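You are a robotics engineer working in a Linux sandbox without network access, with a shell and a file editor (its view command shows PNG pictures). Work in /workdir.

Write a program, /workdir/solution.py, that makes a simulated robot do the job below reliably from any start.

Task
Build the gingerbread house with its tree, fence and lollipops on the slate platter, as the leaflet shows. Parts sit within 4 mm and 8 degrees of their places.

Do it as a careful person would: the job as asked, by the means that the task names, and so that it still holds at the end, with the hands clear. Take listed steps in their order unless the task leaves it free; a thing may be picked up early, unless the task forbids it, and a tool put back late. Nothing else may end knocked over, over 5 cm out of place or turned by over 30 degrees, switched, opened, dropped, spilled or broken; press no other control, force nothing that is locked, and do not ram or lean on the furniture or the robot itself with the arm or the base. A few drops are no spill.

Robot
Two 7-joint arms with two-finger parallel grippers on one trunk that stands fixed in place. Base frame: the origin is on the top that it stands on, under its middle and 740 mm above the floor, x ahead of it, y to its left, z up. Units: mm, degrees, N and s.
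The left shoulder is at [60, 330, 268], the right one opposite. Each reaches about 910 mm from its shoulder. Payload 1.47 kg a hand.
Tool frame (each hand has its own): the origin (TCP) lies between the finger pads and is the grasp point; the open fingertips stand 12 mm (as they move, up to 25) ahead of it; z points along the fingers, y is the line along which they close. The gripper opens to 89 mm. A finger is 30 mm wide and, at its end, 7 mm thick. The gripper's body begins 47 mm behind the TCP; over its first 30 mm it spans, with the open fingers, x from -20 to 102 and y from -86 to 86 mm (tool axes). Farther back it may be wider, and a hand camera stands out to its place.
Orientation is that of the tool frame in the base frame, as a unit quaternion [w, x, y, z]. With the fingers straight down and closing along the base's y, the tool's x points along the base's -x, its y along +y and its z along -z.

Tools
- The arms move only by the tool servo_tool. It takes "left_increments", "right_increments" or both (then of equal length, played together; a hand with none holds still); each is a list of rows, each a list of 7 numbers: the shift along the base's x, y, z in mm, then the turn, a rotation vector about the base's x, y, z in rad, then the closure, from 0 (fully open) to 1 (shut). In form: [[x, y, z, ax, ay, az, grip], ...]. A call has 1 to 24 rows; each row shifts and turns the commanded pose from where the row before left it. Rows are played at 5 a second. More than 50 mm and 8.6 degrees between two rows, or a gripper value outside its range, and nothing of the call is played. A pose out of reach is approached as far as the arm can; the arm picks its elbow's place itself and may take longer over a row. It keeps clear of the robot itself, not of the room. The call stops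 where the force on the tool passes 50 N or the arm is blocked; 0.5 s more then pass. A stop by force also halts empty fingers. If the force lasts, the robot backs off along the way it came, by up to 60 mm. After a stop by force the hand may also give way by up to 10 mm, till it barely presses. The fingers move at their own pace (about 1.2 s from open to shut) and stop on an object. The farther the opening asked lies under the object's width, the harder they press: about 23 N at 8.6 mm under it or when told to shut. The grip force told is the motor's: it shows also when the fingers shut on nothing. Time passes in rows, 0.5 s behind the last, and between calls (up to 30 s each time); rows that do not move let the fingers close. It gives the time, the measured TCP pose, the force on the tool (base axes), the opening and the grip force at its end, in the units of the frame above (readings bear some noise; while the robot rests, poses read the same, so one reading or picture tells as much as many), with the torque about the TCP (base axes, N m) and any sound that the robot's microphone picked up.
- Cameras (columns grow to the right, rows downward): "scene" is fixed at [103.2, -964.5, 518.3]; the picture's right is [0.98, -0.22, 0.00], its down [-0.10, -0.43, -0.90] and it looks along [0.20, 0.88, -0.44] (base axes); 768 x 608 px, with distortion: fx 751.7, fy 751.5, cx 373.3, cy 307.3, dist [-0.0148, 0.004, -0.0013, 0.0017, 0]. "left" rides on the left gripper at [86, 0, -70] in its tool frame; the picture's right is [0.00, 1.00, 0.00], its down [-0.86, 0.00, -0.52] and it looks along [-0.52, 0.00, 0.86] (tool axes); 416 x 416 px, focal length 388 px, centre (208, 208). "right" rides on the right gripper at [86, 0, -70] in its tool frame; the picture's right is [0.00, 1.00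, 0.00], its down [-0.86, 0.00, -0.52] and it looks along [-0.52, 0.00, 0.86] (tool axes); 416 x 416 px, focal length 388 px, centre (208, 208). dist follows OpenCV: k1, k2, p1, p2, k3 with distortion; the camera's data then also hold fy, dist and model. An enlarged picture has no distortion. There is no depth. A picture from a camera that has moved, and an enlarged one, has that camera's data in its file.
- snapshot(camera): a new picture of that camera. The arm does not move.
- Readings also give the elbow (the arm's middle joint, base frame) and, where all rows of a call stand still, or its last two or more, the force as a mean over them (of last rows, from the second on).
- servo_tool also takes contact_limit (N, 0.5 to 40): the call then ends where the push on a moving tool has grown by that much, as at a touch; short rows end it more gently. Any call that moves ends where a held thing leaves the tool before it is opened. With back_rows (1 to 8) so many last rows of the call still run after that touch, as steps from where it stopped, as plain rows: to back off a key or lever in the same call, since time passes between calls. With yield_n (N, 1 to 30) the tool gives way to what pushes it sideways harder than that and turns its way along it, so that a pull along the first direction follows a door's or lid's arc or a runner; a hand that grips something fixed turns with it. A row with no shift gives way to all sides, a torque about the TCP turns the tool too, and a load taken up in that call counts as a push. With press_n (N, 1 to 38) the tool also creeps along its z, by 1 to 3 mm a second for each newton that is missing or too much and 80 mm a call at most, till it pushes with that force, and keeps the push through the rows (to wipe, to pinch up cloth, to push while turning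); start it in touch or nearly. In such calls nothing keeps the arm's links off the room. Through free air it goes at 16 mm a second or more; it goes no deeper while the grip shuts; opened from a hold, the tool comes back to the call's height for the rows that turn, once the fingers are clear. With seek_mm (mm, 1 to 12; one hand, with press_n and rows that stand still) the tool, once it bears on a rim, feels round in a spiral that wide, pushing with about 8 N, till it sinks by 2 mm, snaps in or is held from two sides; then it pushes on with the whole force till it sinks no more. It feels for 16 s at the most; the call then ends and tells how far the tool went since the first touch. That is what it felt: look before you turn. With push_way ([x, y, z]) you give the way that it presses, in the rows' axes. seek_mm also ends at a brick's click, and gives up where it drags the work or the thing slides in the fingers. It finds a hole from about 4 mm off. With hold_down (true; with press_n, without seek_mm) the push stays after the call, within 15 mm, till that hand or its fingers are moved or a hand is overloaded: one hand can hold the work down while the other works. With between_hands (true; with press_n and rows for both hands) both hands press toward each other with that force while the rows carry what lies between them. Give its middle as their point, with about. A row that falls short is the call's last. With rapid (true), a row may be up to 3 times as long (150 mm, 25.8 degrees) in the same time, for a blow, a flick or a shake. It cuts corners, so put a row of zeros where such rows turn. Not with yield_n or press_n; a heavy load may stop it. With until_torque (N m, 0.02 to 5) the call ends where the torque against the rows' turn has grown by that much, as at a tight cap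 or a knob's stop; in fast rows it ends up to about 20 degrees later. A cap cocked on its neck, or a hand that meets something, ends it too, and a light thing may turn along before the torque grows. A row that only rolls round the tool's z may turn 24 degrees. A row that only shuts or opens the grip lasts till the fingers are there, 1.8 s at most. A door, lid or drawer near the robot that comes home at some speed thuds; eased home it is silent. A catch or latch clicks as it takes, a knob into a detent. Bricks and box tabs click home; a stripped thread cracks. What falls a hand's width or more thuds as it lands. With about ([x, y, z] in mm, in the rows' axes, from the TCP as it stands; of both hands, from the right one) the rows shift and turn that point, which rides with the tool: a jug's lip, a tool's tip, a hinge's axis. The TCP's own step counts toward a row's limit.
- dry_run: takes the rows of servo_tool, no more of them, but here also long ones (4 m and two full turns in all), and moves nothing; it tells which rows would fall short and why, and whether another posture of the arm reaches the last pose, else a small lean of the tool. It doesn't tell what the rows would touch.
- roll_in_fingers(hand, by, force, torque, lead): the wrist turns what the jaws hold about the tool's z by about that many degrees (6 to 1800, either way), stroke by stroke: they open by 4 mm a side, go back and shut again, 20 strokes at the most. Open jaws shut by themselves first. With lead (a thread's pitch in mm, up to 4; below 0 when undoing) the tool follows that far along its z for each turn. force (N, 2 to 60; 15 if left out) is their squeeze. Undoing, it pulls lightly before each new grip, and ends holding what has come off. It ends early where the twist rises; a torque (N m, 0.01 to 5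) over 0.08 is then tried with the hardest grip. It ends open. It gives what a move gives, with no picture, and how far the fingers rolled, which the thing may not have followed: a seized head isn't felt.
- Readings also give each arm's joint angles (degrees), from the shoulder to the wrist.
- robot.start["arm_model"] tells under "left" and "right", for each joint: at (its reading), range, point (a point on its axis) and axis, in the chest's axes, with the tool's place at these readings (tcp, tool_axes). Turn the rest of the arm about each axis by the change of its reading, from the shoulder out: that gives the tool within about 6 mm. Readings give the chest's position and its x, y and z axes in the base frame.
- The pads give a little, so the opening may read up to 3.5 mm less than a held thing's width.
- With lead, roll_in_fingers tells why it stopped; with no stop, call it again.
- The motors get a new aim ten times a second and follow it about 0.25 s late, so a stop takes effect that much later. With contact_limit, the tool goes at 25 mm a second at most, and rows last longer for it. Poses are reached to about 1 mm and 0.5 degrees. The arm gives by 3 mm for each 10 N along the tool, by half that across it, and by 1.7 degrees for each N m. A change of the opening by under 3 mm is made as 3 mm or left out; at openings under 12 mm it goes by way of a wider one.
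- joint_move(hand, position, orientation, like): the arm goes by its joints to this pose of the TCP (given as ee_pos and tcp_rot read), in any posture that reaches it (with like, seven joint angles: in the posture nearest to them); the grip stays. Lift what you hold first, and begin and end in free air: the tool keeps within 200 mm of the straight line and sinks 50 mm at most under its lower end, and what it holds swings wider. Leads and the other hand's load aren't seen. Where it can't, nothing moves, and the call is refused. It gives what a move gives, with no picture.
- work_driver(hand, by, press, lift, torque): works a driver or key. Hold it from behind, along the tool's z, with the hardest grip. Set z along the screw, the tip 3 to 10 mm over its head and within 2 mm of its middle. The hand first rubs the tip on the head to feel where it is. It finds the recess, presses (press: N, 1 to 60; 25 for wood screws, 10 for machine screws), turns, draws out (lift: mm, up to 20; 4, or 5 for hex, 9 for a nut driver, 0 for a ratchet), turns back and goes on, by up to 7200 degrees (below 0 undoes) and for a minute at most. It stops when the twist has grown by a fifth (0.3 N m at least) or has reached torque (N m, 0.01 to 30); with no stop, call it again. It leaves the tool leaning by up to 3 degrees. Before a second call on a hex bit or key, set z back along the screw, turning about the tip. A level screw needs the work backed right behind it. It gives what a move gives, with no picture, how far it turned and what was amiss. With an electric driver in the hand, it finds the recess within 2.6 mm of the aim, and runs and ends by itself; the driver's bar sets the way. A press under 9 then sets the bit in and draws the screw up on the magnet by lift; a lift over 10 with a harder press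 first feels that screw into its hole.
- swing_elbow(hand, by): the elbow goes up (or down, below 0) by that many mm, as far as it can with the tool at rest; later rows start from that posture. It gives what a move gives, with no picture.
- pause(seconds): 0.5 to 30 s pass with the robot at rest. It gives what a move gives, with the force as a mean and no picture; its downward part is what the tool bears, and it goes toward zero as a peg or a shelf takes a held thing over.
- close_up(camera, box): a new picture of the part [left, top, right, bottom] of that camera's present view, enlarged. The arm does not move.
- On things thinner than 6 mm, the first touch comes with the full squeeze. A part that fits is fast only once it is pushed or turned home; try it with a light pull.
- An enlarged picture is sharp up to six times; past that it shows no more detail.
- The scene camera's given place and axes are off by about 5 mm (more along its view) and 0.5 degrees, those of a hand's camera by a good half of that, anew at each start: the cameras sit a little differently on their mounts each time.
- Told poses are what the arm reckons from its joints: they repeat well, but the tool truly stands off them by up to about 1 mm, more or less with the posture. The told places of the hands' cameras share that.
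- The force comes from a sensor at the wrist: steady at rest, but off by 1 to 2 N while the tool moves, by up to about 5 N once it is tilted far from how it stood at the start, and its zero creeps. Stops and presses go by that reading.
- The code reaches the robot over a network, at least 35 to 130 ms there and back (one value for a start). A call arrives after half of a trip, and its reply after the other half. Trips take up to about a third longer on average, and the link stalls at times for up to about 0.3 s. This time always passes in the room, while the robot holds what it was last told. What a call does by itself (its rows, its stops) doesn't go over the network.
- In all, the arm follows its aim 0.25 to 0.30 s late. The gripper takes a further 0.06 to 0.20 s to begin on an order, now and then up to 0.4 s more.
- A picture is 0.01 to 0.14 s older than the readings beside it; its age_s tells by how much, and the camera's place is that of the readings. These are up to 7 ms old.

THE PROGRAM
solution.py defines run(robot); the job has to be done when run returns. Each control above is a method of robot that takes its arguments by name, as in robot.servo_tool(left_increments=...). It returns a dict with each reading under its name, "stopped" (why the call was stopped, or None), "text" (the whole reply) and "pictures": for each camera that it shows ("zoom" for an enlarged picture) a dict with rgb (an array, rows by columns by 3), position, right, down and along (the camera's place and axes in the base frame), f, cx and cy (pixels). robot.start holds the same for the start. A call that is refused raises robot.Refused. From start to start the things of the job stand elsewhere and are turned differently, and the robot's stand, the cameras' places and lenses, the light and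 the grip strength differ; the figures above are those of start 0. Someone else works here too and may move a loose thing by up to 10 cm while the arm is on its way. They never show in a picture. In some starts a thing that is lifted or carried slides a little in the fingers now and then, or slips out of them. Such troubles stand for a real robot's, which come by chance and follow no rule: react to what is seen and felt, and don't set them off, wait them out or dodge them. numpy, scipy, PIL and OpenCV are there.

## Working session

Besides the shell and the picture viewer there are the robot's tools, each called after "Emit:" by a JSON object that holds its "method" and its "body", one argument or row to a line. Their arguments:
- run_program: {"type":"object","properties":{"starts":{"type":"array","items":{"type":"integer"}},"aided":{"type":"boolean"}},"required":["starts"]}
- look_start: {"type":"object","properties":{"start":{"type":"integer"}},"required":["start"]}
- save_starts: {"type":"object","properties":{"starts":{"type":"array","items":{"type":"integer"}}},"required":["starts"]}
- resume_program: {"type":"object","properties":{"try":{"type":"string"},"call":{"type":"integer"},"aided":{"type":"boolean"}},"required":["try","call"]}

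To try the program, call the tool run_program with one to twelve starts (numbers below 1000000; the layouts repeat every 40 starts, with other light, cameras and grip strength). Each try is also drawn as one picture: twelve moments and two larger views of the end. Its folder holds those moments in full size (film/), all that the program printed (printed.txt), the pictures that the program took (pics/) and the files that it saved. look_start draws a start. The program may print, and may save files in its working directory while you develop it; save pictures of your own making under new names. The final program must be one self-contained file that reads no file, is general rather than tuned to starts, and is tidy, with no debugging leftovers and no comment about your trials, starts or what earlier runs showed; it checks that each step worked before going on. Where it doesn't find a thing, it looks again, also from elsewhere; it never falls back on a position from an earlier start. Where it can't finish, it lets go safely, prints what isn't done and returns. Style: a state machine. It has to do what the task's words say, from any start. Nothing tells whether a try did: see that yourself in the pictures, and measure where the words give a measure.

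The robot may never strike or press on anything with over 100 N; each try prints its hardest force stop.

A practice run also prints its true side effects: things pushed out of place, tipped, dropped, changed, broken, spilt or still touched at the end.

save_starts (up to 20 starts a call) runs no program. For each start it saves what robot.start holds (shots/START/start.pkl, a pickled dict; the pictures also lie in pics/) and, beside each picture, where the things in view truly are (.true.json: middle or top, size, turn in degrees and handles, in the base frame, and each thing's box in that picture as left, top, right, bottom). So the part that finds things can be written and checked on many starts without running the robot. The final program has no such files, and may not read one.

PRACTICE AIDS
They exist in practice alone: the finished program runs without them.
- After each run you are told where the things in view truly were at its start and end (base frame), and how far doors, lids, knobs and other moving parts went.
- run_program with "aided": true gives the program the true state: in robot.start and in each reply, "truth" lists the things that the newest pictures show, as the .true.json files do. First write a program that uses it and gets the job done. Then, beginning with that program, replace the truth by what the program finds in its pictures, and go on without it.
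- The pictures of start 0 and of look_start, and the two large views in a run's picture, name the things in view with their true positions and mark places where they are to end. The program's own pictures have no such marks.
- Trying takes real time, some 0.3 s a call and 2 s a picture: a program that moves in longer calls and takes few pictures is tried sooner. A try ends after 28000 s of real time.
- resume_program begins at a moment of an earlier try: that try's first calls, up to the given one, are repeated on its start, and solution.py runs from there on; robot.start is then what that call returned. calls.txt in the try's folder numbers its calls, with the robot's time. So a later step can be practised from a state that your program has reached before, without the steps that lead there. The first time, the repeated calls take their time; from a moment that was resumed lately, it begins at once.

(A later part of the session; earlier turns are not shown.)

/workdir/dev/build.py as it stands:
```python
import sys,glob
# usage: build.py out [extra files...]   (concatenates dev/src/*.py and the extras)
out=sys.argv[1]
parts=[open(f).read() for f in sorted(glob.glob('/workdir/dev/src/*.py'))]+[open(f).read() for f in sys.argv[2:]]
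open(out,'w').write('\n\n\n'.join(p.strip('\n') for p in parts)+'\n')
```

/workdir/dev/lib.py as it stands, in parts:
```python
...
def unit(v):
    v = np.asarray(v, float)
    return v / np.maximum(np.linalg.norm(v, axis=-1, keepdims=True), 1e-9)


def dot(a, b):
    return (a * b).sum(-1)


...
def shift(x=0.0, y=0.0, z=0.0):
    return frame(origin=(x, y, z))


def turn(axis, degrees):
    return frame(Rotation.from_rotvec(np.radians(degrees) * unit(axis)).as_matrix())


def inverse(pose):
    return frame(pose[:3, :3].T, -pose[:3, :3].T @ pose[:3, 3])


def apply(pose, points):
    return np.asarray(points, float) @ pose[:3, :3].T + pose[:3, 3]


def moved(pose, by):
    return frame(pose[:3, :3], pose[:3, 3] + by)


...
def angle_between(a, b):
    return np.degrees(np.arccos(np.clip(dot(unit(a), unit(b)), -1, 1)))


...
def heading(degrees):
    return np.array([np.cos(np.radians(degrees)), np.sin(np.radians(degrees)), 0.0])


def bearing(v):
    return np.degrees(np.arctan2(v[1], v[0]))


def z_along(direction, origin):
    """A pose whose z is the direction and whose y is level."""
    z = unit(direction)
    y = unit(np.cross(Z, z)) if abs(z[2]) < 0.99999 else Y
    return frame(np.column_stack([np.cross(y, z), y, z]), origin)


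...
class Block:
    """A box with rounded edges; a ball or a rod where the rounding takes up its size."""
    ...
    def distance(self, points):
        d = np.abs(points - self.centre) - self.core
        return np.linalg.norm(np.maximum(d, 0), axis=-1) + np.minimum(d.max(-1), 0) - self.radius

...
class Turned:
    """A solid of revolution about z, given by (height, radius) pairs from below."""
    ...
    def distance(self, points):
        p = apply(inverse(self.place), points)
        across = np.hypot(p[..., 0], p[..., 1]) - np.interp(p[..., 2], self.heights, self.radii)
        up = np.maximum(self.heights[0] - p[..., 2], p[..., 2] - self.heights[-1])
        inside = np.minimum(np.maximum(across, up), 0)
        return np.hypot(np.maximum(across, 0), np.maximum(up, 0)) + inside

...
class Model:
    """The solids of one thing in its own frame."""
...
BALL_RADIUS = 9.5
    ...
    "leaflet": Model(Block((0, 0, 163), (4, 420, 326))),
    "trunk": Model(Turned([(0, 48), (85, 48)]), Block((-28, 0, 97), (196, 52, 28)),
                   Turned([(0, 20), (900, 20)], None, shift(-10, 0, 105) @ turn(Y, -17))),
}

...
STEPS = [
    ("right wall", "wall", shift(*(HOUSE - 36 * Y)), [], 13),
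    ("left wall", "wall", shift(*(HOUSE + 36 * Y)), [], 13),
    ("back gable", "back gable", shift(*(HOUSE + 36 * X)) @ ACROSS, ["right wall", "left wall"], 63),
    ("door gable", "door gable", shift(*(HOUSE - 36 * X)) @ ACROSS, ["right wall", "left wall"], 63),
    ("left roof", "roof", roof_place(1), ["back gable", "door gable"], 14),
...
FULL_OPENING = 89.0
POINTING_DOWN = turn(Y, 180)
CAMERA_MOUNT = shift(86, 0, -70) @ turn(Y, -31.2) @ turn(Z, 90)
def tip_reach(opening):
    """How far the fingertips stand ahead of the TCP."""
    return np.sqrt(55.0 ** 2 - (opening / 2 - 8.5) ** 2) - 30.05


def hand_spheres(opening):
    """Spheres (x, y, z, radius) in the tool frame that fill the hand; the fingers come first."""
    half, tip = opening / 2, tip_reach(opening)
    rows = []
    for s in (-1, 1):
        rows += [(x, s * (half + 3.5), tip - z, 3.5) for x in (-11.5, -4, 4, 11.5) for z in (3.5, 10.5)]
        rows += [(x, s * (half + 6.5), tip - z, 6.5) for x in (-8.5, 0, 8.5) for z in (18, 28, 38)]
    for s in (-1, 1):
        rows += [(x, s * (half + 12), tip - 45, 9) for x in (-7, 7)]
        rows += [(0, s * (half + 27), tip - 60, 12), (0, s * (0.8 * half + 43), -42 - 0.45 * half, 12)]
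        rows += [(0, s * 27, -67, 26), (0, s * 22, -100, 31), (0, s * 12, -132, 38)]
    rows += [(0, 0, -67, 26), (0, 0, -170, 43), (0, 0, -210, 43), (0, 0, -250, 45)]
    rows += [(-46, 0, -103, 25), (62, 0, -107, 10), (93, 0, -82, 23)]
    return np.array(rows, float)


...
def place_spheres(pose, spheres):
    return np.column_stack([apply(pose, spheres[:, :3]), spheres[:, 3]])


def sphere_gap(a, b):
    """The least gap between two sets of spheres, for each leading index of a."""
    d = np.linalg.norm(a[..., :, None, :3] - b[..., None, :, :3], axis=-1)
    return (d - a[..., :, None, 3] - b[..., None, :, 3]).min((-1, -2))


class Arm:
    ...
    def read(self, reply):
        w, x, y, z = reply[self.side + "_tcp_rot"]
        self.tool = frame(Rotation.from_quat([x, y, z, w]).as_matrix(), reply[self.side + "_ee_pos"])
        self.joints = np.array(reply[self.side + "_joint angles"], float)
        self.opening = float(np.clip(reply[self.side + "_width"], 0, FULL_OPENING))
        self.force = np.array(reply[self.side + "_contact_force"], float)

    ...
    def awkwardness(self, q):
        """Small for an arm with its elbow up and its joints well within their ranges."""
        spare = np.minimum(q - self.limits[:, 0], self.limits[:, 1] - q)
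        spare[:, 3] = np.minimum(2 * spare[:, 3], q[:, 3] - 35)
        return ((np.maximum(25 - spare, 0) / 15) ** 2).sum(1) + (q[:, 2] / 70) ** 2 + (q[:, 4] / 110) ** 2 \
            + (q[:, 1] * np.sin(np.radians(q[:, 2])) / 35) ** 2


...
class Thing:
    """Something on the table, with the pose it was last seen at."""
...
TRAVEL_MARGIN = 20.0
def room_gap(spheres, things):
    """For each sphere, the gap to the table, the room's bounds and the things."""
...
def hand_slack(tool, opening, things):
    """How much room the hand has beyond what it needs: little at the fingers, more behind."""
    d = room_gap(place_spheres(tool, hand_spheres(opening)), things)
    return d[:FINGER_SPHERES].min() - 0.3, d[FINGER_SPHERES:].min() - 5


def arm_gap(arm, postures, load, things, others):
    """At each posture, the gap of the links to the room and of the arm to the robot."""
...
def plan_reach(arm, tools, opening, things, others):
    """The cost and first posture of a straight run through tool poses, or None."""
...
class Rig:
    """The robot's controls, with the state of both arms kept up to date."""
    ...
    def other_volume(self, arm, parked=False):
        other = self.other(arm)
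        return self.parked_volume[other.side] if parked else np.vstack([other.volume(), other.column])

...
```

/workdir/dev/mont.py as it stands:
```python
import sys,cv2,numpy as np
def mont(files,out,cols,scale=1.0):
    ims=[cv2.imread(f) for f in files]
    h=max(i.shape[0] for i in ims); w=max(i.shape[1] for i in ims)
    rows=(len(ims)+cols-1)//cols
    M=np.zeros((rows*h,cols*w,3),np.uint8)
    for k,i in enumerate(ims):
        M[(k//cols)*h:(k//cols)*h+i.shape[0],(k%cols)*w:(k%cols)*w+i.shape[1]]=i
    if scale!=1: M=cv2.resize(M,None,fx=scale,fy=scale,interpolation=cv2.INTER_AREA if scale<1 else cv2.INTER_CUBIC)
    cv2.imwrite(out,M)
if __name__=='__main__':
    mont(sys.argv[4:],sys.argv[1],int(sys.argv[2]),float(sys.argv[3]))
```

View /workdir/dev/m1.png

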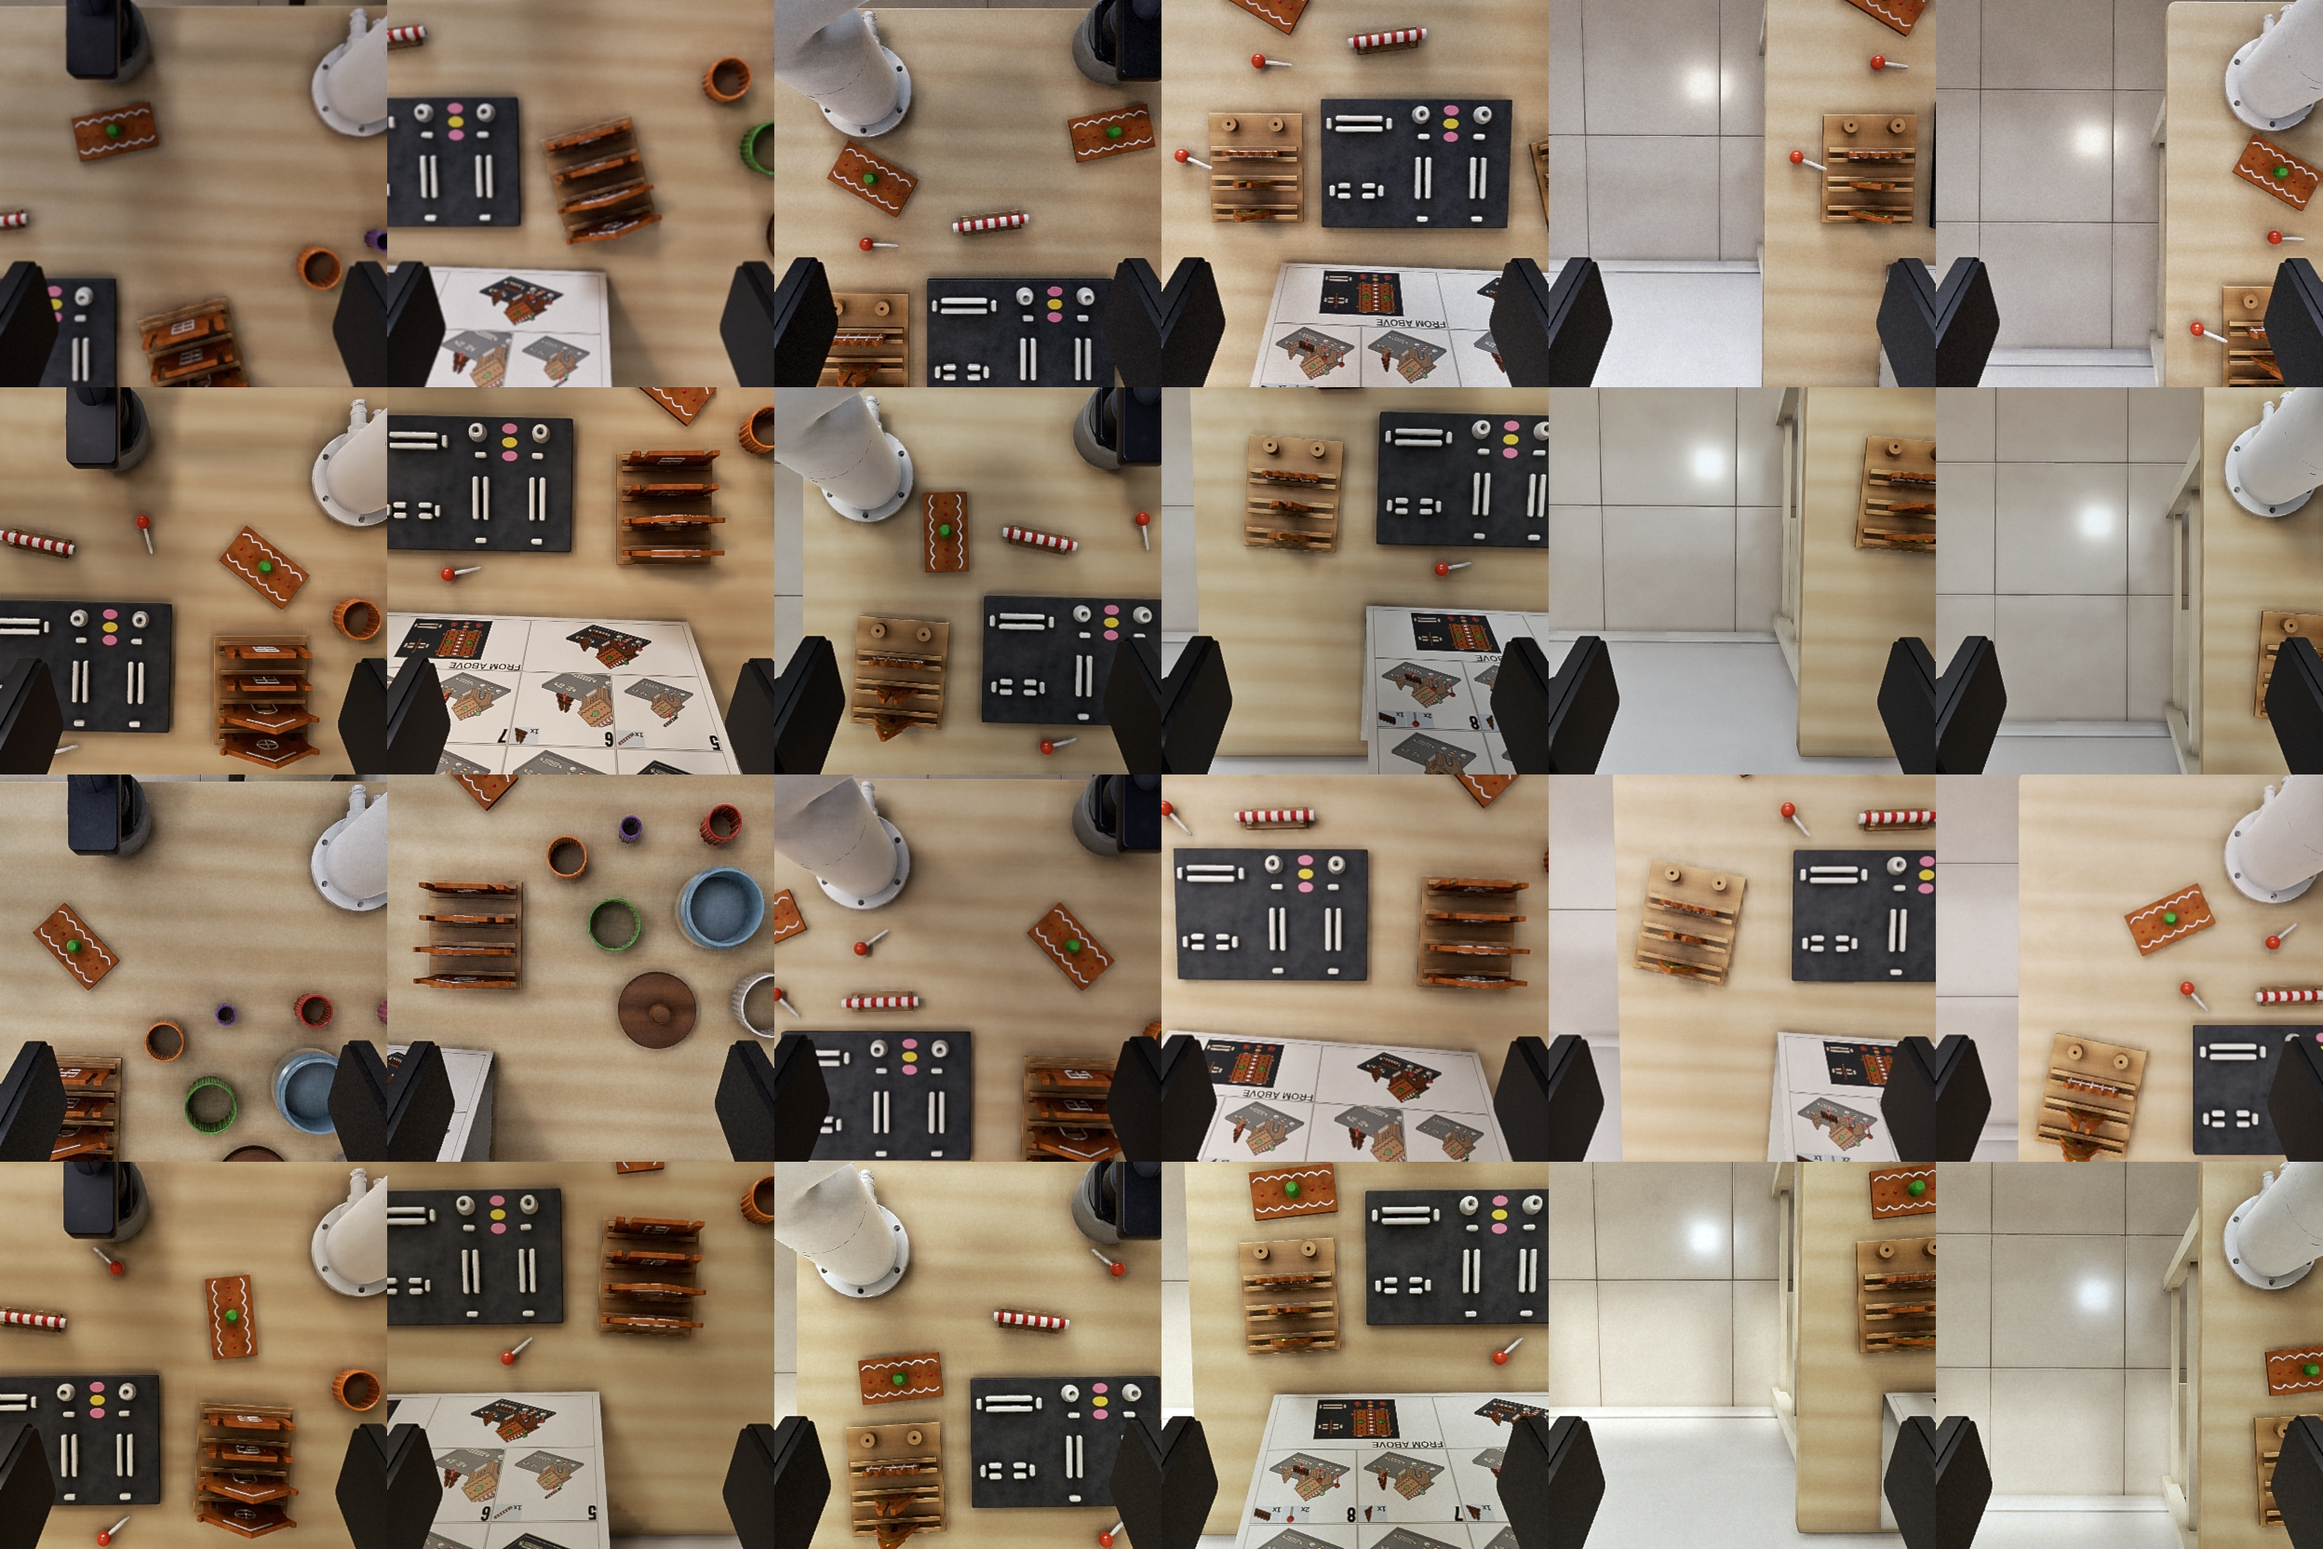

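```bash
cd /workdir; python3 - <<'E'
s=open('dev/src/02_parts.py').read()
s=s.replace('''    "trunk": Model(Turned([(0, 48), (85, 48)]), Block((-28, 0, 97), (196, 52, 28)),
                   Turned([(0, 20), (900, 20)], None, shift(-10, 0, 105) @ turn(Y, -17))),''','''    "trunk": Model(Turned([(0, 48), (85, 48)]), Block((-28, 0, 97), (196, 52, 28)),
                   Turned([(0, 20), (900, 20)], None, shift(-10, 0, 105) @ turn(Y, -17))),
    "arm foot": Model(Turned([(0, 64), (12, 64)])),''')
open('dev/src/02_parts.py','w').write(s)
E
cat >> dev/src/06_view.py <<'E'
def strikes(origins, ways, lengths, things):
    """Which rays run into one of the things."""
    struck = np.zeros(len(origins), bool)
    for thing in things:
        p, d = apply(inverse(thing.pose), origins), ways @ thing.pose[:3, :3]
        ends = (np.array([thing.model.low, thing.model.high])[:, None] - p) / np.where(np.abs(d) < 1e-6, 1e-6, d)
        first, last = np.maximum(ends.min(0).max(1), 1.0), np.minimum(ends.max(0).min(1), lengths)
        rays = np.flatnonzero((first < last) & ~struck)
        if len(rays):
            t = np.linspace(first[rays], last[rays], min(int((last - first)[rays].max() / 2.5) + 3, 40))
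            struck[rays] = (thing.model.distance(p[rays] + t[..., None] * d[rays]) < -0.45).any(0)
    return struck


def hidden(eye, points, things, robot):
    """Which points the things or the robot's spheres hide from an eye."""
    ways, lengths = unit(eye - points), np.linalg.norm(eye - points, axis=1)
    robot = robot[np.linalg.norm(robot[:, :3] - eye, axis=1) > robot[:, 3] + 5]
    offsets = robot[:, :3] - points[:, None]
    along = np.clip(dot(offsets, ways[:, None]), 0, lengths[:, None])
    behind = (np.linalg.norm(offsets - along[..., None] * ways[:, None], axis=-1) < robot[:, 3]).any(1)
    return behind | strikes(points, ways, lengths, things)


def plan_view(arm, points, options, things, others, screens=()):
    """The posture for the best of the (cost, tool pose) options that shows the points, or None."""
    load, best = arm.load(), (np.inf, None)
    for cost, tool in sorted(options, key=lambda option: option[0]):
        if cost >= best[0]:
            break
        hand = place_spheres(tool, load)
        if room_gap(hand, things).min() < TRAVEL_MARGIN or sphere_gap(hand, others) < TRAVEL_MARGIN:
            continue
        eye = (tool @ CAMERA_MOUNT)[:3, 3]
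        cost += 4 * hidden(eye, points, [*things, *screens], np.vstack([hand, others])).mean()
        postures = arm.postures(tool)[::3] if cost < best[0] else []
        if len(postures):
            costs = cost + 0.3 * arm.awkwardness(postures)
            postures, costs = postures[np.argsort(costs)[:30]], np.sort(costs)[:30]
            free = np.flatnonzero(arm_gap(arm, postures, load, things, others) > 10)
            if len(free) and costs[free[0]] < best[0]:
                best = costs[free[0]], postures[free[0]]
    return best


E
cat > dev/src/09_plan.py <<'E'
# ----------------------------------------------------------------------------- grasps

APPROACH = 70.0
STANDOFF = 15.0


class Grasp:
    """A pose of the shut tool in a part's frame, and the part's width between the fingers."""

    def __init__(self, tool, width, cost=0.0, clearance=12.0):
        self.tool, self.width, self.cost = tool, width, cost
        self.opening = min(width + clearance, FULL_OPENING)


def pinch(tips, width):
    """The tool pose whose fingertips' middle has the given pose."""
    return tips @ shift(z=-tip_reach(width))


def grasps(thing):
    """The ways to take a part so that it can be put in its place."""
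    flips = [np.eye(4), turn(Z, 180)]
    if thing.kind == "roof":
        return [Grasp(pinch(turn(Y, a) @ shift(y=4.5) @ turn(X, 90), 16), 16, 0.1 * (a % 90 > 0), 16)
                for a in range(0, 360, 30)]
    if thing.kind == "candy stick":
        return [Grasp(pinch(turn(Y, 90) @ shift(z=3.0) @ flip, 12), 12) for flip in flips]
    if thing.kind == "lollipop":
        found = []
        for lean, flip in itertools.product((0, 22, 30, 38, 46), flips):
            tips = turn(Y, 100 + lean) @ shift(lean / 4.6, 0, 6.0 - lean / 30)
            found.append(Grasp(pinch(tips @ flip, 19), 2 * BALL_RADIUS, (lean / 46) ** 2, 15))
        return found
    top = thing.model.high[2]
    return [Grasp(pinch(shift(z=top - depth) @ POINTING_DOWN @ flip, 6), 6, (22 - depth) / 12)
            for depth in (22, 17, 14) for flip in flips]


def likenesses(kind):
    """The turns that leave a part as it is."""
    if kind == "roof":
        return [np.eye(4), turn(Y, 180)]
    if kind == "candy stick":
        return [np.eye(4), turn(X, 180)]
    return [turn(Z, a) for a in range(0, 360, 20 if kind == "lollipop" else 180)]


class Transfer:
    """One arm's plan to take a part and let it down along a way at a goal."""

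    def __init__(self, arm, grasp, goal, way, height, pick, place):
        self.arm, self.grasp, self.goal, self.way, self.height = arm, grasp, goal, way, height
        self.cost = grasp.cost + pick[0] + place[0]
        self.pick_posture, self.place_posture = pick[1], place[1]


def plan_pick(rig, arm, thing, grasp, things):
    tool = thing.pose @ grasp.tool
    return plan_reach(arm, [tool @ shift(z=-APPROACH), tool], grasp.opening, things, rig.other_volume(arm, True))


def plan_place(rig, arm, grasp, goal, way, height, things):
    tool = goal @ grasp.tool
    tools = [moved(tool, -(height + STANDOFF) * way), tool]
    found = plan_reach(arm, tools, grasp.width + 8, things, rig.other_volume(arm, True))
    if found is None:
        return None
    return found[0] + (angle_between(tool[:3, 2], -Z) / 50) ** 2, found[1]


def plan_transfer(rig, thing, options, goals, way, height, things):
    """The cheapest Transfer of a thing, with one of the grasps, to one of the goals; or None."""
    rest = [t for t in things if t is not thing]
    picks = [(arm, grasp, plan_pick(rig, arm, thing, grasp, things))
             for arm in rig.arms.values() for grasp in options]
    best = None
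    for arm, grasp, pick in sorted((p for p in picks if p[2]), key=lambda p: p[1].cost + p[2][0]):
        for goal in goals:
            lean = (angle_between((goal @ grasp.tool)[:3, 2], -Z) / 50) ** 2
            if lean > 2 or best and grasp.cost + pick[0] + lean >= best.cost:
                continue
            place = plan_place(rig, arm, grasp, goal, way, height, rest)
            if place and (best is None or grasp.cost + pick[0] + place[0] < best.cost):
                best = Transfer(arm, grasp, goal, way, height, pick, place)
    return best


E
cat > dev/x/truth.py <<'E'
KINDS={'slate platter':'platter','gingerbread side wall':'wall','gingerbread door gable':'door gable','gingerbread back gable':'back gable','gingerbread roof panel':'roof','striped candy stick':'candy stick','forked tree biscuit':'forked tree','pointed tree biscuit':'pointed tree','fence biscuit':'fence','orange lollipop':'lollipop','gingerbread leaflet':'leaflet','wall biscuit holder':'rack','garden biscuit holder':'rack'}
def true_thing(t):
    k=KINDS.get(t['name'])
    if k is None: return None
    c=np.array(t['centre'],float); yaw=t['yaw']
    if k in('platter','rack'): pose=shift(c[0],c[1],0)@turn(Z,yaw+90)
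    elif k=='leaflet': pose=shift(c[0],c[1],0)@turn(Z,yaw+90)@shift(-96)@turn(Y,36)
    elif k=='roof': pose=shift(c[0],c[1],3)@turn(Z,yaw+90)@turn(X,90)
    elif k=='candy stick': pose=z_along(heading(yaw+90),c)
    elif k=='lollipop':
        h=heading(yaw-90); s=(9.5-c[2])/16.5 if c[2]>7 else np.sin(np.radians(10))
        pose=z_along(h*np.sqrt(1-s*s)+s*Z,[*(c+16.5*h)[:2],9.5])
    else: pose=shift(c[0],c[1],round(t['foot_top_z'][0]))@turn(Z,yaw)
    th=Thing(k,pose); th.truth=t
    return th
def true_things(truths):
    T={}
    for tr in truths:
        for t in tr or []: T[(t['name'],tuple(t['centre']))]=t
    out=[x for x in map(true_thing,T.values()) if x is not None]
    return out
def fixtures():
    return [Thing('trunk',np.eye(4)),Thing('arm foot',shift(60,330,0)),Thing('arm foot',shift(60,-330,0))]
def way_of(kind,goal):
    return -goal[:3,1] if kind=='roof' else -Z
E
python3 dev/build.py dev/lib.py dev/x/truth.py; cd dev; cat > feas.py <<'E'
from lib import *
import pickle,time,sys,glob
for f in sorted(glob.glob('../runs/008_*/log.pkl')):
  D=pickle.load(open(f,'rb'))
  class R: start=D['start']
  rig=Rig(R)
  things=fixtures()+true_things([l['truth'] for l in D['log']])
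  P=[t for t in things if t.kind=='platter'][0]
  out=[];t0=time.time()
  for name,kind,pose,pre,h in STEPS:
    c=[t for t in things if t.kind==kind and t.place is None]
    if not c: out.append('MISSING '+name); continue
    th=c[0]; G=P.pose@pose
    p=plan_transfer(rig,th,grasps(th),[G@s for s in likenesses(kind)],way_of(kind,G),h,things)
    out.append('NONE(%s %s)'%(name,th.pose[:2,3].round()) if p is None else '%s%.1f'%(p.arm.side[0],p.cost))
    th.pose=G; th.place=name
  print(f.split('/')[2],*out,'%.0fs'%(time.time()-t0))
E
python3 feas.py
```

```text
008_start0 r0.6 NONE(left wall [398. 113.]) l0.4 r0.4 l1.9 l2.8 l0.0 r1.5 r1.5 r1.8 l1.8 r0.3 7s
008_start1 r0.6 NONE(left wall [405. 106.]) l0.4 r0.6 NONE(left roof [116.   3.]) r4.8 l0.0 r1.8 r1.5 r1.9 r2.3 r0.3 5s
008_start10 r0.8 NONE(left wall [421. -74.]) r0.7 r0.3 l0.7 r6.2 r2.9 r1.4 r0.7 l1.7 r2.3 r0.4 6s
008_start12 r0.7 NONE(left wall [373. -53.]) r0.5 l0.3 l0.8 r3.5 l0.1 r1.6 r0.7 r2.3 r3.2 r0.5 6s
008_start13 l0.7 NONE(left wall [377. 105.]) r0.5 r0.3 l2.2 r4.2 l0.0 r1.3 r0.8 l2.8 NONE(right lollipop [ 432. -278.]) r0.3 6s
008_start14 r0.7 NONE(left wall [382. -61.]) r0.6 r0.3 l0.7 r4.3 l1.2 r1.4 r0.7 r2.8 r4.7 NONE(fence [ 387. -565.]) 6s
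008_start18 r0.9 NONE(left wall [370. -43.]) r0.5 l0.3 r0.6 r5.7 r2.9 r1.3 r0.7 NONE(left lollipop [ 342. -464.]) r3.0 r0.4 6s
008_start2 l0.7 NONE(left wall [322. 198.]) r0.5 l0.4 r0.5 r4.3 l0.0 l1.3 r0.7 NONE(left lollipop [119.  42.]) l2.7 l0.3 6s
008_start26 l0.6 NONE(left wall [321. 177.]) r0.5 r0.3 r0.5 l0.5 l0.0 r1.3 r0.7 r2.0 r3.0 r0.3 6s
008_start29 l0.6 NONE(left wall [317. 157.]) l0.5 l0.3 r0.5 r4.0 l0.0 r1.3 r0.7 r2.3 NONE(right lollipop [ 71. -20.]) r0.3 6s
008_start3 r0.6 NONE(left wall [395. 140.]) r0.5 r0.3 r0.5 l1.1 l0.1 r1.4 r0.7 l1.5 r4.5 r0.3 5s
008_start8 l0.6 NONE(left wall [337. 170.]) l0.4 r0.3 r0.5 l0.7 l0.0 r1.3 r0.7 l2.0 r2.7 r0.3 5s
```

```bash
cd /workdir; python3 dev/mont.py dev/m1.png 3 0.6 runs/007_start0/wall.png runs/007_start0/fence.png runs/007_start0/roof.png; ls runs/007_start0/film | head -20; python3 - <<'E'
import pickle,cv2,numpy as np
ims=[]
for n in ['wall','door','roof','fork','spire','fence']:
    d=pickle.load(open(f'runs/007_start0/{n}_own.pkl','rb'))
    ims.append(list(d['pictures'].values())[0]['rgb'][:,:,::-1])
a=cv2.imread('dev/m1.png'); b=np.hstack(ims); b=cv2.resize(b,(a.shape[1],int(b.shape[0]*a.shape[1]/b.shape[1])))
cv2.imwrite('dev/m1.png',np.vstack([a,b]))
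E
```

```text
00_0s.png
01_13s.png
02_30s.png
03_42s.png
04_55s.png
05_75s.png
06_85s.png
07_105s.png
08_117s.png
09_134s.png
10_159s.png
11_174s.png
```

View /workdir/dev/m1.png

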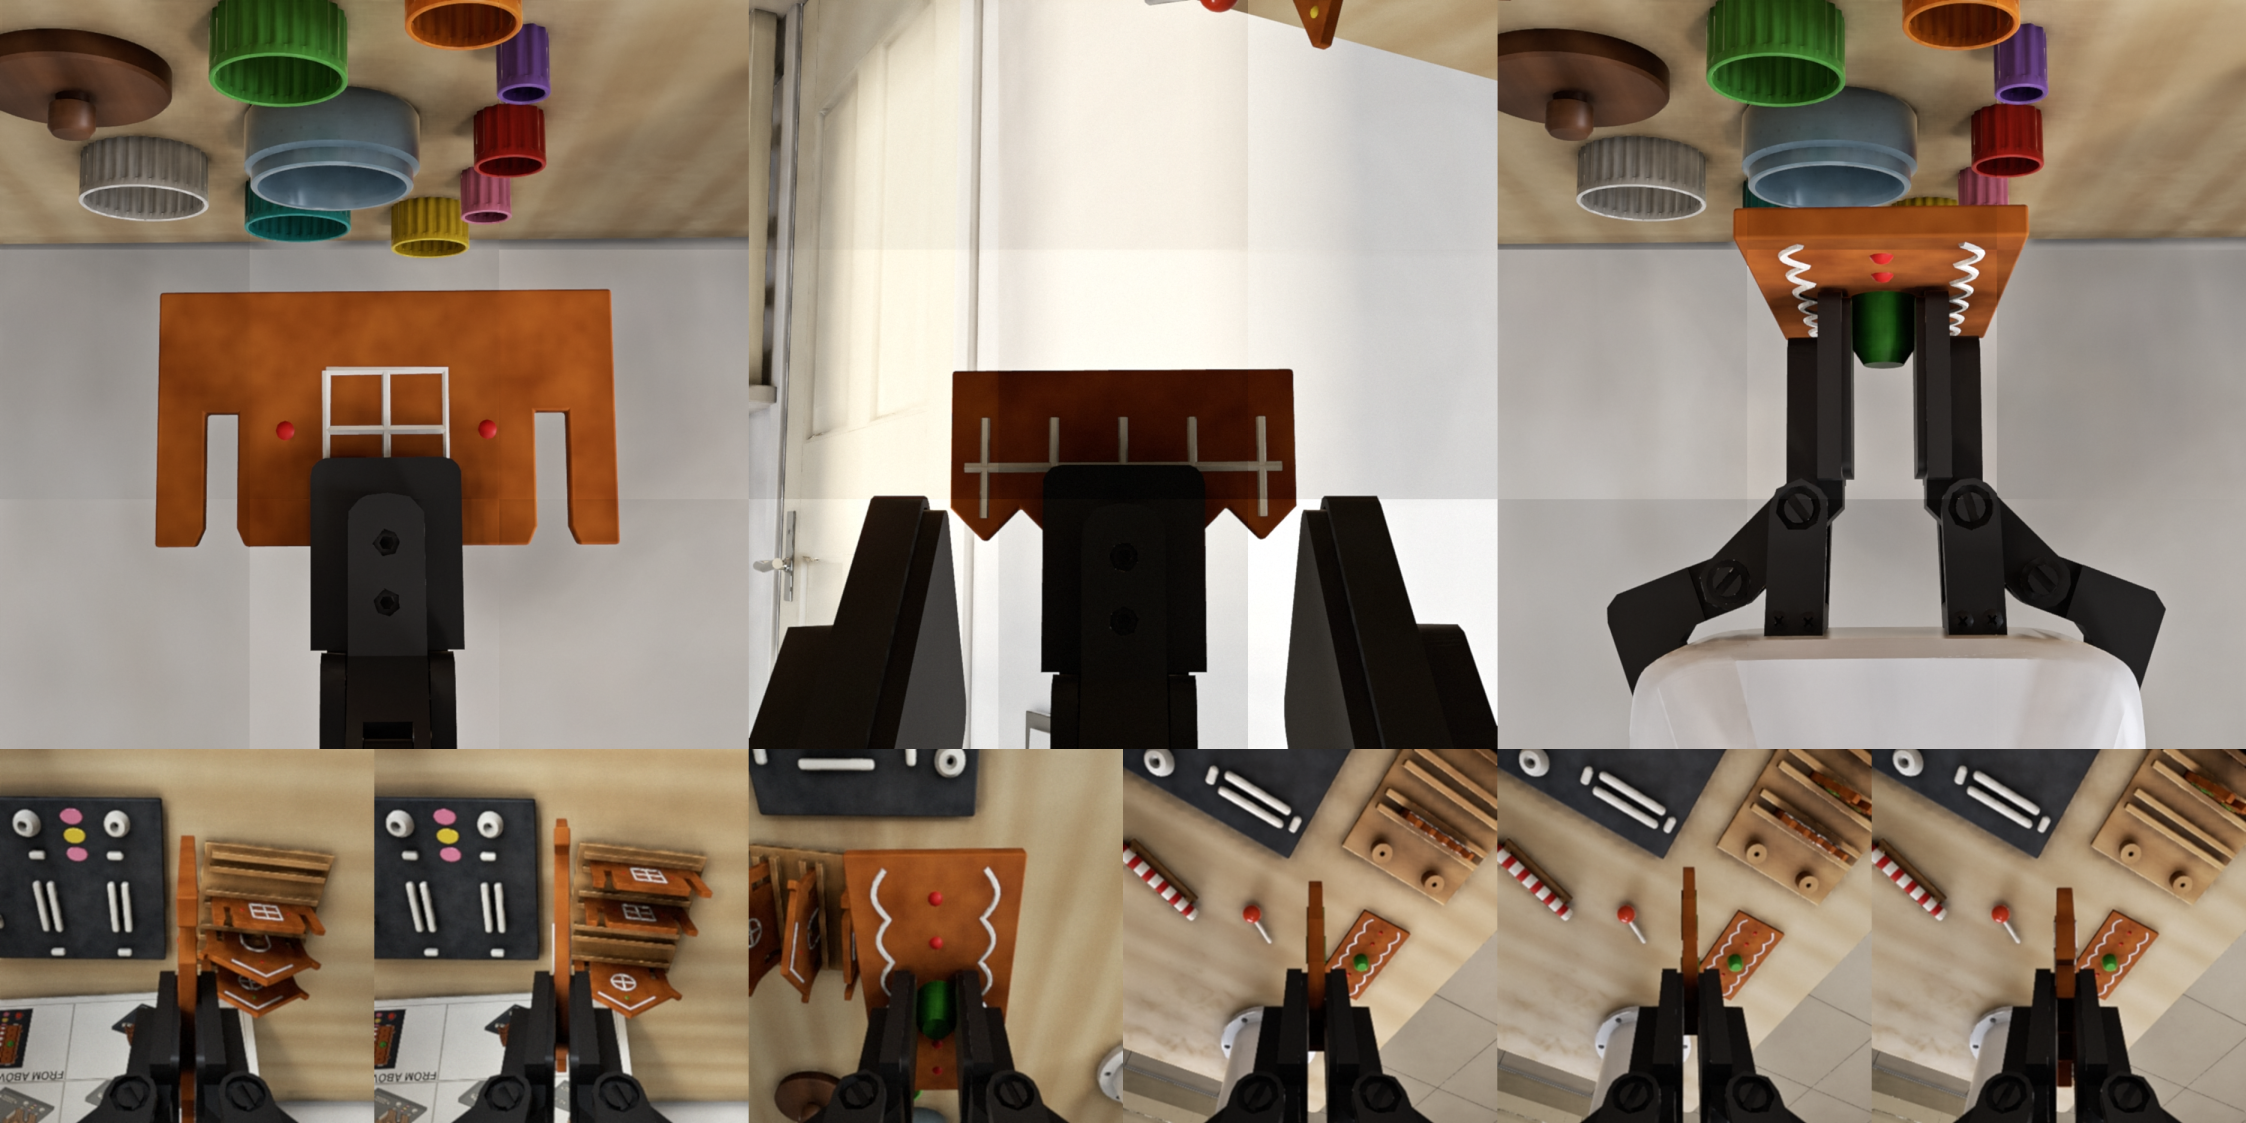

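```bash
cd /workdir; python3 - <<'E'
s=open('dev/src/03_arm.py').read()
s=s.replace('''        rows += [(x, s * (half + 12), tip - 45, 9) for x in (-7, 7)]
        rows += [(0, s * (half + 27), tip - 60, 12), (0, s * (0.8 * half + 43), -42 - 0.45 * half, 12)]''','''        rows += [(x, s * (half + y), tip - z, 8) for x in (-7, 7) for y, z in ((10, 45), (24, 60))]
        rows += [(0, s * (0.8 * half + 43), -45 - 0.4 * half, 12)]''')
open('dev/src/03_arm.py','w').write(s)
E
python3 dev/build.py dev/lib.py dev/x/truth.py; cd dev; cat > feas2.py <<'E'
from lib import *
import pickle,time,sys,glob
for st,target in [(1,'left roof'),(14,'fence'),(10,'right roof'),(0,'left wall')]:
  D=pickle.load(open(f'../runs/008_start{st}/log.pkl','rb'))
  class R: start=D['start']
  rig=Rig(R)
  things=fixtures()+true_things([l['truth'] for l in D['log']])
  P=[t for t in things if t.kind=='platter'][0]
  for name,kind,pose,pre,h in STEPS:
    c=[t for t in things if t.kind==kind and t.place is None]
    th=c[0]; G=P.pose@pose
    if name==target:
        print(st,name,th.pose[:3,3])
        for arm in rig.arms.values():
          for g in grasps(th):
            tool=th.pose@g.tool
            q=arm.postures(tool)
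            pk=plan_pick(rig,arm,th,g,things)
            pl=[plan_place(rig,arm,g,G@s,way_of(kind,G),h,[t for t in things if t is not th]) for s in likenesses(kind)]
            s=''
            if len(q):
                a=arm.awkwardness(q); ga=arm_gap(arm,q,hand_spheres(g.opening),things,rig.other_volume(arm,True)); i=np.argmin(a+100*(ga<0)); s='awk %.1f gap %.0f %s'%(a[i],ga[i],q[i].round())
            if len(q): print(' ',arm.side,'%.0f'%bearing(tool[:3,0]),np.round(hand_slack(tool,g.opening,things),1),s,pk and round(pk[0],1),[p and round(float(p[0]),1) for p in pl])
    th.pose=G; th.place=name
E
python3 feas2.py
```

```text
1 left roof [116.   3.   3.]
  left 102 [  1.7 -17.8] awk 1.9 gap 37 [ -15.   16.   88.  155.  -36.   29. -152.] None [0.8, 2.0]
  left 132 [ 1.7 -7.5] awk 0.0 gap 43 [  70.   -1.   10.  157.    0.   24. -148.] None [0.8, 1.7]
  left 162 [  1.7 -21.3] awk 0.0 gap 43 [  70.   -1.   10.  157.    0.   24. -118.] None [0.8, 0.8]
  left -168 [  1.7 -24.6] awk 0.0 gap 43 [ 70.  -1.  10. 157.   0.  24. -88.] None [0.8, 0.8]
  left -138 [ 1.7 -3.1] awk 0.0 gap 43 [ 70.  -1.  10. 157.   0.  24. -58.] None [0.8, 0.8]
  left -108 [  1.7 -17.8] awk 0.0 gap 43 [ 70.  -1.  10. 157.   0.  24. -28.] None [0.8, 0.8]
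  left -78 [  1.7 -17.8] awk 0.0 gap 43 [ 70.  -1.  11. 157.   0.  24.   2.] None [2.0, 0.8]
  left -48 [ 1.7 -7.5] awk 0.0 gap 43 [ 70.  -1.  11. 157.   0.  24.  32.] None [1.7, 0.8]
  left -18 [ 1.7 -5.4] awk 0.0 gap 43 [ 70.  -1.  11. 157.   0.  24.  62.] None [0.8, 0.8]
  left 12 [ 1.7 -5.5] awk 0.0 gap 43 [ 70.  -1.  11. 157.   0.  24.  92.] None [0.8, 0.8]
  left 42 [ 1.7 -3.1] awk 0.0 gap 43 [ 70.  -1.  11. 157.   0.  24. 122.] None [0.8, 0.8]
  left 72 [  1.7 -17.8] awk 0.0 gap 43 [ 70.  -1.  10. 157.   0.  24. 152.] None [0.8, 0.8]
  right 102 [  1.7 -17.8] awk 1.1 gap 38 [  8.  -0.  72. 156.   1.  24. -22.] None [0.5, 0.5]
  right 132 [ 1.7 -7.5] awk 1.1 gap 38 [  9.  -0.  72. 156.   1.  24. -52.] None [0.5, 0.5]
  right 162 [  1.7 -21.3] awk 1.0 gap 38 [  9.  -0.  72. 156.   1.  24. -82.] None [0.5, 2.2]
  right -168 [  1.7 -24.6] awk 1.0 gap 38 [   9.   -0.   71.  156.    1.   24. -112.] None [0.5, 0.5]
  right -138 [ 1.7 -3.1] awk 1.0 gap 38 [   9.   -0.   71.  156.    1.   24. -142.] None [0.5, 0.5]
  right -108 [  1.7 -17.8] awk 1.7 gap 40 [ -11.   12.   86.  155.  -27.   27. -152.] None [0.5, 0.5]
  right -78 [  1.7 -17.8] awk 1.3 gap 38 [  8.  -0.  72. 156.   1.  24. 158.] None [0.5, 0.5]
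  right -48 [ 1.7 -7.5] awk 1.1 gap 38 [  8.  -0.  73. 156.   1.  24. 128.] None [0.5, 0.5]
  right -18 [ 1.7 -5.4] awk 1.1 gap 38 [  8.  -0.  73. 156.   1.  24.  98.] None [2.2, 0.5]
  right 12 [ 1.7 -5.5] awk 1.1 gap 38 [  7.  -0.  73. 156.   1.  24.  68.] None [0.5, 0.5]
  right 42 [ 1.7 -3.1] awk 1.1 gap 38 [  7.  -0.  73. 156.   1.  24.  38.] None [0.5, 0.5]
  right 72 [  1.7 -17.8] awk 1.1 gap 38 [  8.  -0.  73. 156.   1.  24.   8.] None [0.5, 0.5]
14 fence [ 387. -565.    8.]
  right 86 [ 3.6 16.3] awk 0.0 gap 152 [ -34.    7.   -2.  143.    0.   30. -122.] None [0.0, 0.8]
  right -94 [ 3.6 16.3] awk 0.0 gap 152 [-34.   7.  -2. 143.   0.  30.  58.] None [0.8, 0.0]
  right 86 [ 5.7 20.6] awk 0.0 gap 151 [ -34.    7.   -2.  143.    0.   31. -122.] None [0.0, 0.6]
  right -94 [ 5.7 20.6] awk 0.0 gap 151 [-34.   7.  -2. 143.   0.  31.  58.] None [0.6, 0.0]
  right 86 [ 5.7 23.2] awk 0.0 gap 151 [ -34.    6.   -2.  143.    0.   31. -122.] None [0.0, 0.5]
  right -94 [ 5.7 23.2] awk 0.0 gap 151 [-34.   6.  -2. 143.   0.  31.  58.] None [0.5, 0.0]
10 right roof [  76. -531.    3.]
  right 75 [ 1.7 26.1] awk 3.4 gap 18 [ 15. -24. -85. 159. 132. -33.  79.] None [1.0, 1.0]
  right 105 [ 1.7 26.1] awk 3.4 gap 18 [ 15. -24. -85. 159. 132. -33.  49.] None [1.0, 1.0]
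  right 135 [ 1.7 26.1] awk 3.4 gap 18 [ 15. -24. -85. 159. 132. -33.  19.] None [1.0, 1.0]
  right 165 [ 1.7 26.1] awk 3.4 gap 18 [ 15. -24. -85. 159. 132. -33. -11.] None [1.0, 1.0]
  right -165 [ 1.7 26.1] awk 3.4 gap 18 [ 15. -24. -85. 159. 132. -33. -41.] None [1.3, 1.0]
  right -135 [ 1.7 26.1] awk 3.4 gap 18 [ 15. -24. -85. 159. 132. -33. -71.] None [2.1, 1.0]
  right -105 [ 1.7 26.1] awk 3.4 gap 18 [  15.  -24.  -85.  159.  132.  -33. -101.] None [1.0, 1.0]
  right -75 [ 1.7 26.1] awk 3.4 gap 18 [  15.  -24.  -85.  159.  132.  -33. -131.] None [1.0, 1.0]
  right -45 [ 1.7 26.1] awk 3.5 gap 1 [  15.  -29.  -84.  160.  126.  -36. -155.] 5.2 [1.0, 1.0]
  right -15 [ 1.7 26.1] awk 3.6 gap 73 [  -9.   13.  -87.  155. -151.  -27.   73.] 5.2 [1.0, 1.0]
  right 15 [ 1.7 26.1] awk 3.4 gap 18 [ 15. -24. -85. 159. 132. -33. 139.] None [1.0, 1.3]
  right 45 [ 1.7 26.1] awk 3.4 gap 18 [ 15. -24. -85. 159. 132. -33. 109.] None [1.0, 2.1]
0 left wall [398. 113.   8.]
  left 84 [ 5.7 -4.2] awk 0.0 gap 116 [ 29.   4.   3. 143.  -0.  33. 117.] None [0.0, 0.0]
  left -96 [ 5.7 -4.2] awk 0.0 gap 116 [ 29.   4.   3. 143.  -0.  33. -63.] None [0.0, 0.0]
  left 84 [ 5.7 -0.1] awk 0.0 gap 116 [ 28.   3.   4. 142.  -0.  34. 117.] None [0.0, 0.0]
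  left -96 [ 5.7 -0.1] awk 0.0 gap 116 [ 28.   3.   4. 142.  -0.  34. -63.] None [0.0, 0.0]
  left 84 [5.7 2.6] awk 0.0 gap 116 [ 28.   3.   5. 142.  -0.  35. 117.] None [0.0, 0.0]
  left -96 [5.7 2.6] awk 0.0 gap 116 [ 28.   3.   5. 142.  -0.  35. -63.] None [0.0, 0.0]
  right 84 [ 5.7 -4.2] awk 0.0 gap 74 [ 52.  28.   1. 107.  -1.  45. -31.] None [0.0, 0.0]
  right -96 [ 5.7 -4.2] awk 0.0 gap 73 [ 52.  28.   1. 107.  -1.  45. 149.] None [0.0, 0.0]
  right 84 [ 5.7 -0.1] awk 0.0 gap 74 [ 52.  28.   1. 107.  -1.  46. -31.] None [0.0, 0.0]
  right -96 [ 5.7 -0.1] awk 0.0 gap 74 [ 52.  28.   1. 107.  -1.  46. 149.] None [0.0, 0.0]
  right 84 [5.7 2.6] awk 0.0 gap 75 [ 52.  27.   1. 107.  -1.  46. -31.] 1.3 [0.0, 0.0]
  right -96 [5.7 2.6] awk 0.0 gap 75 [ 52.  27.   1. 107.  -1.  46. 149.] 1.3 [0.0, 0.0]
```

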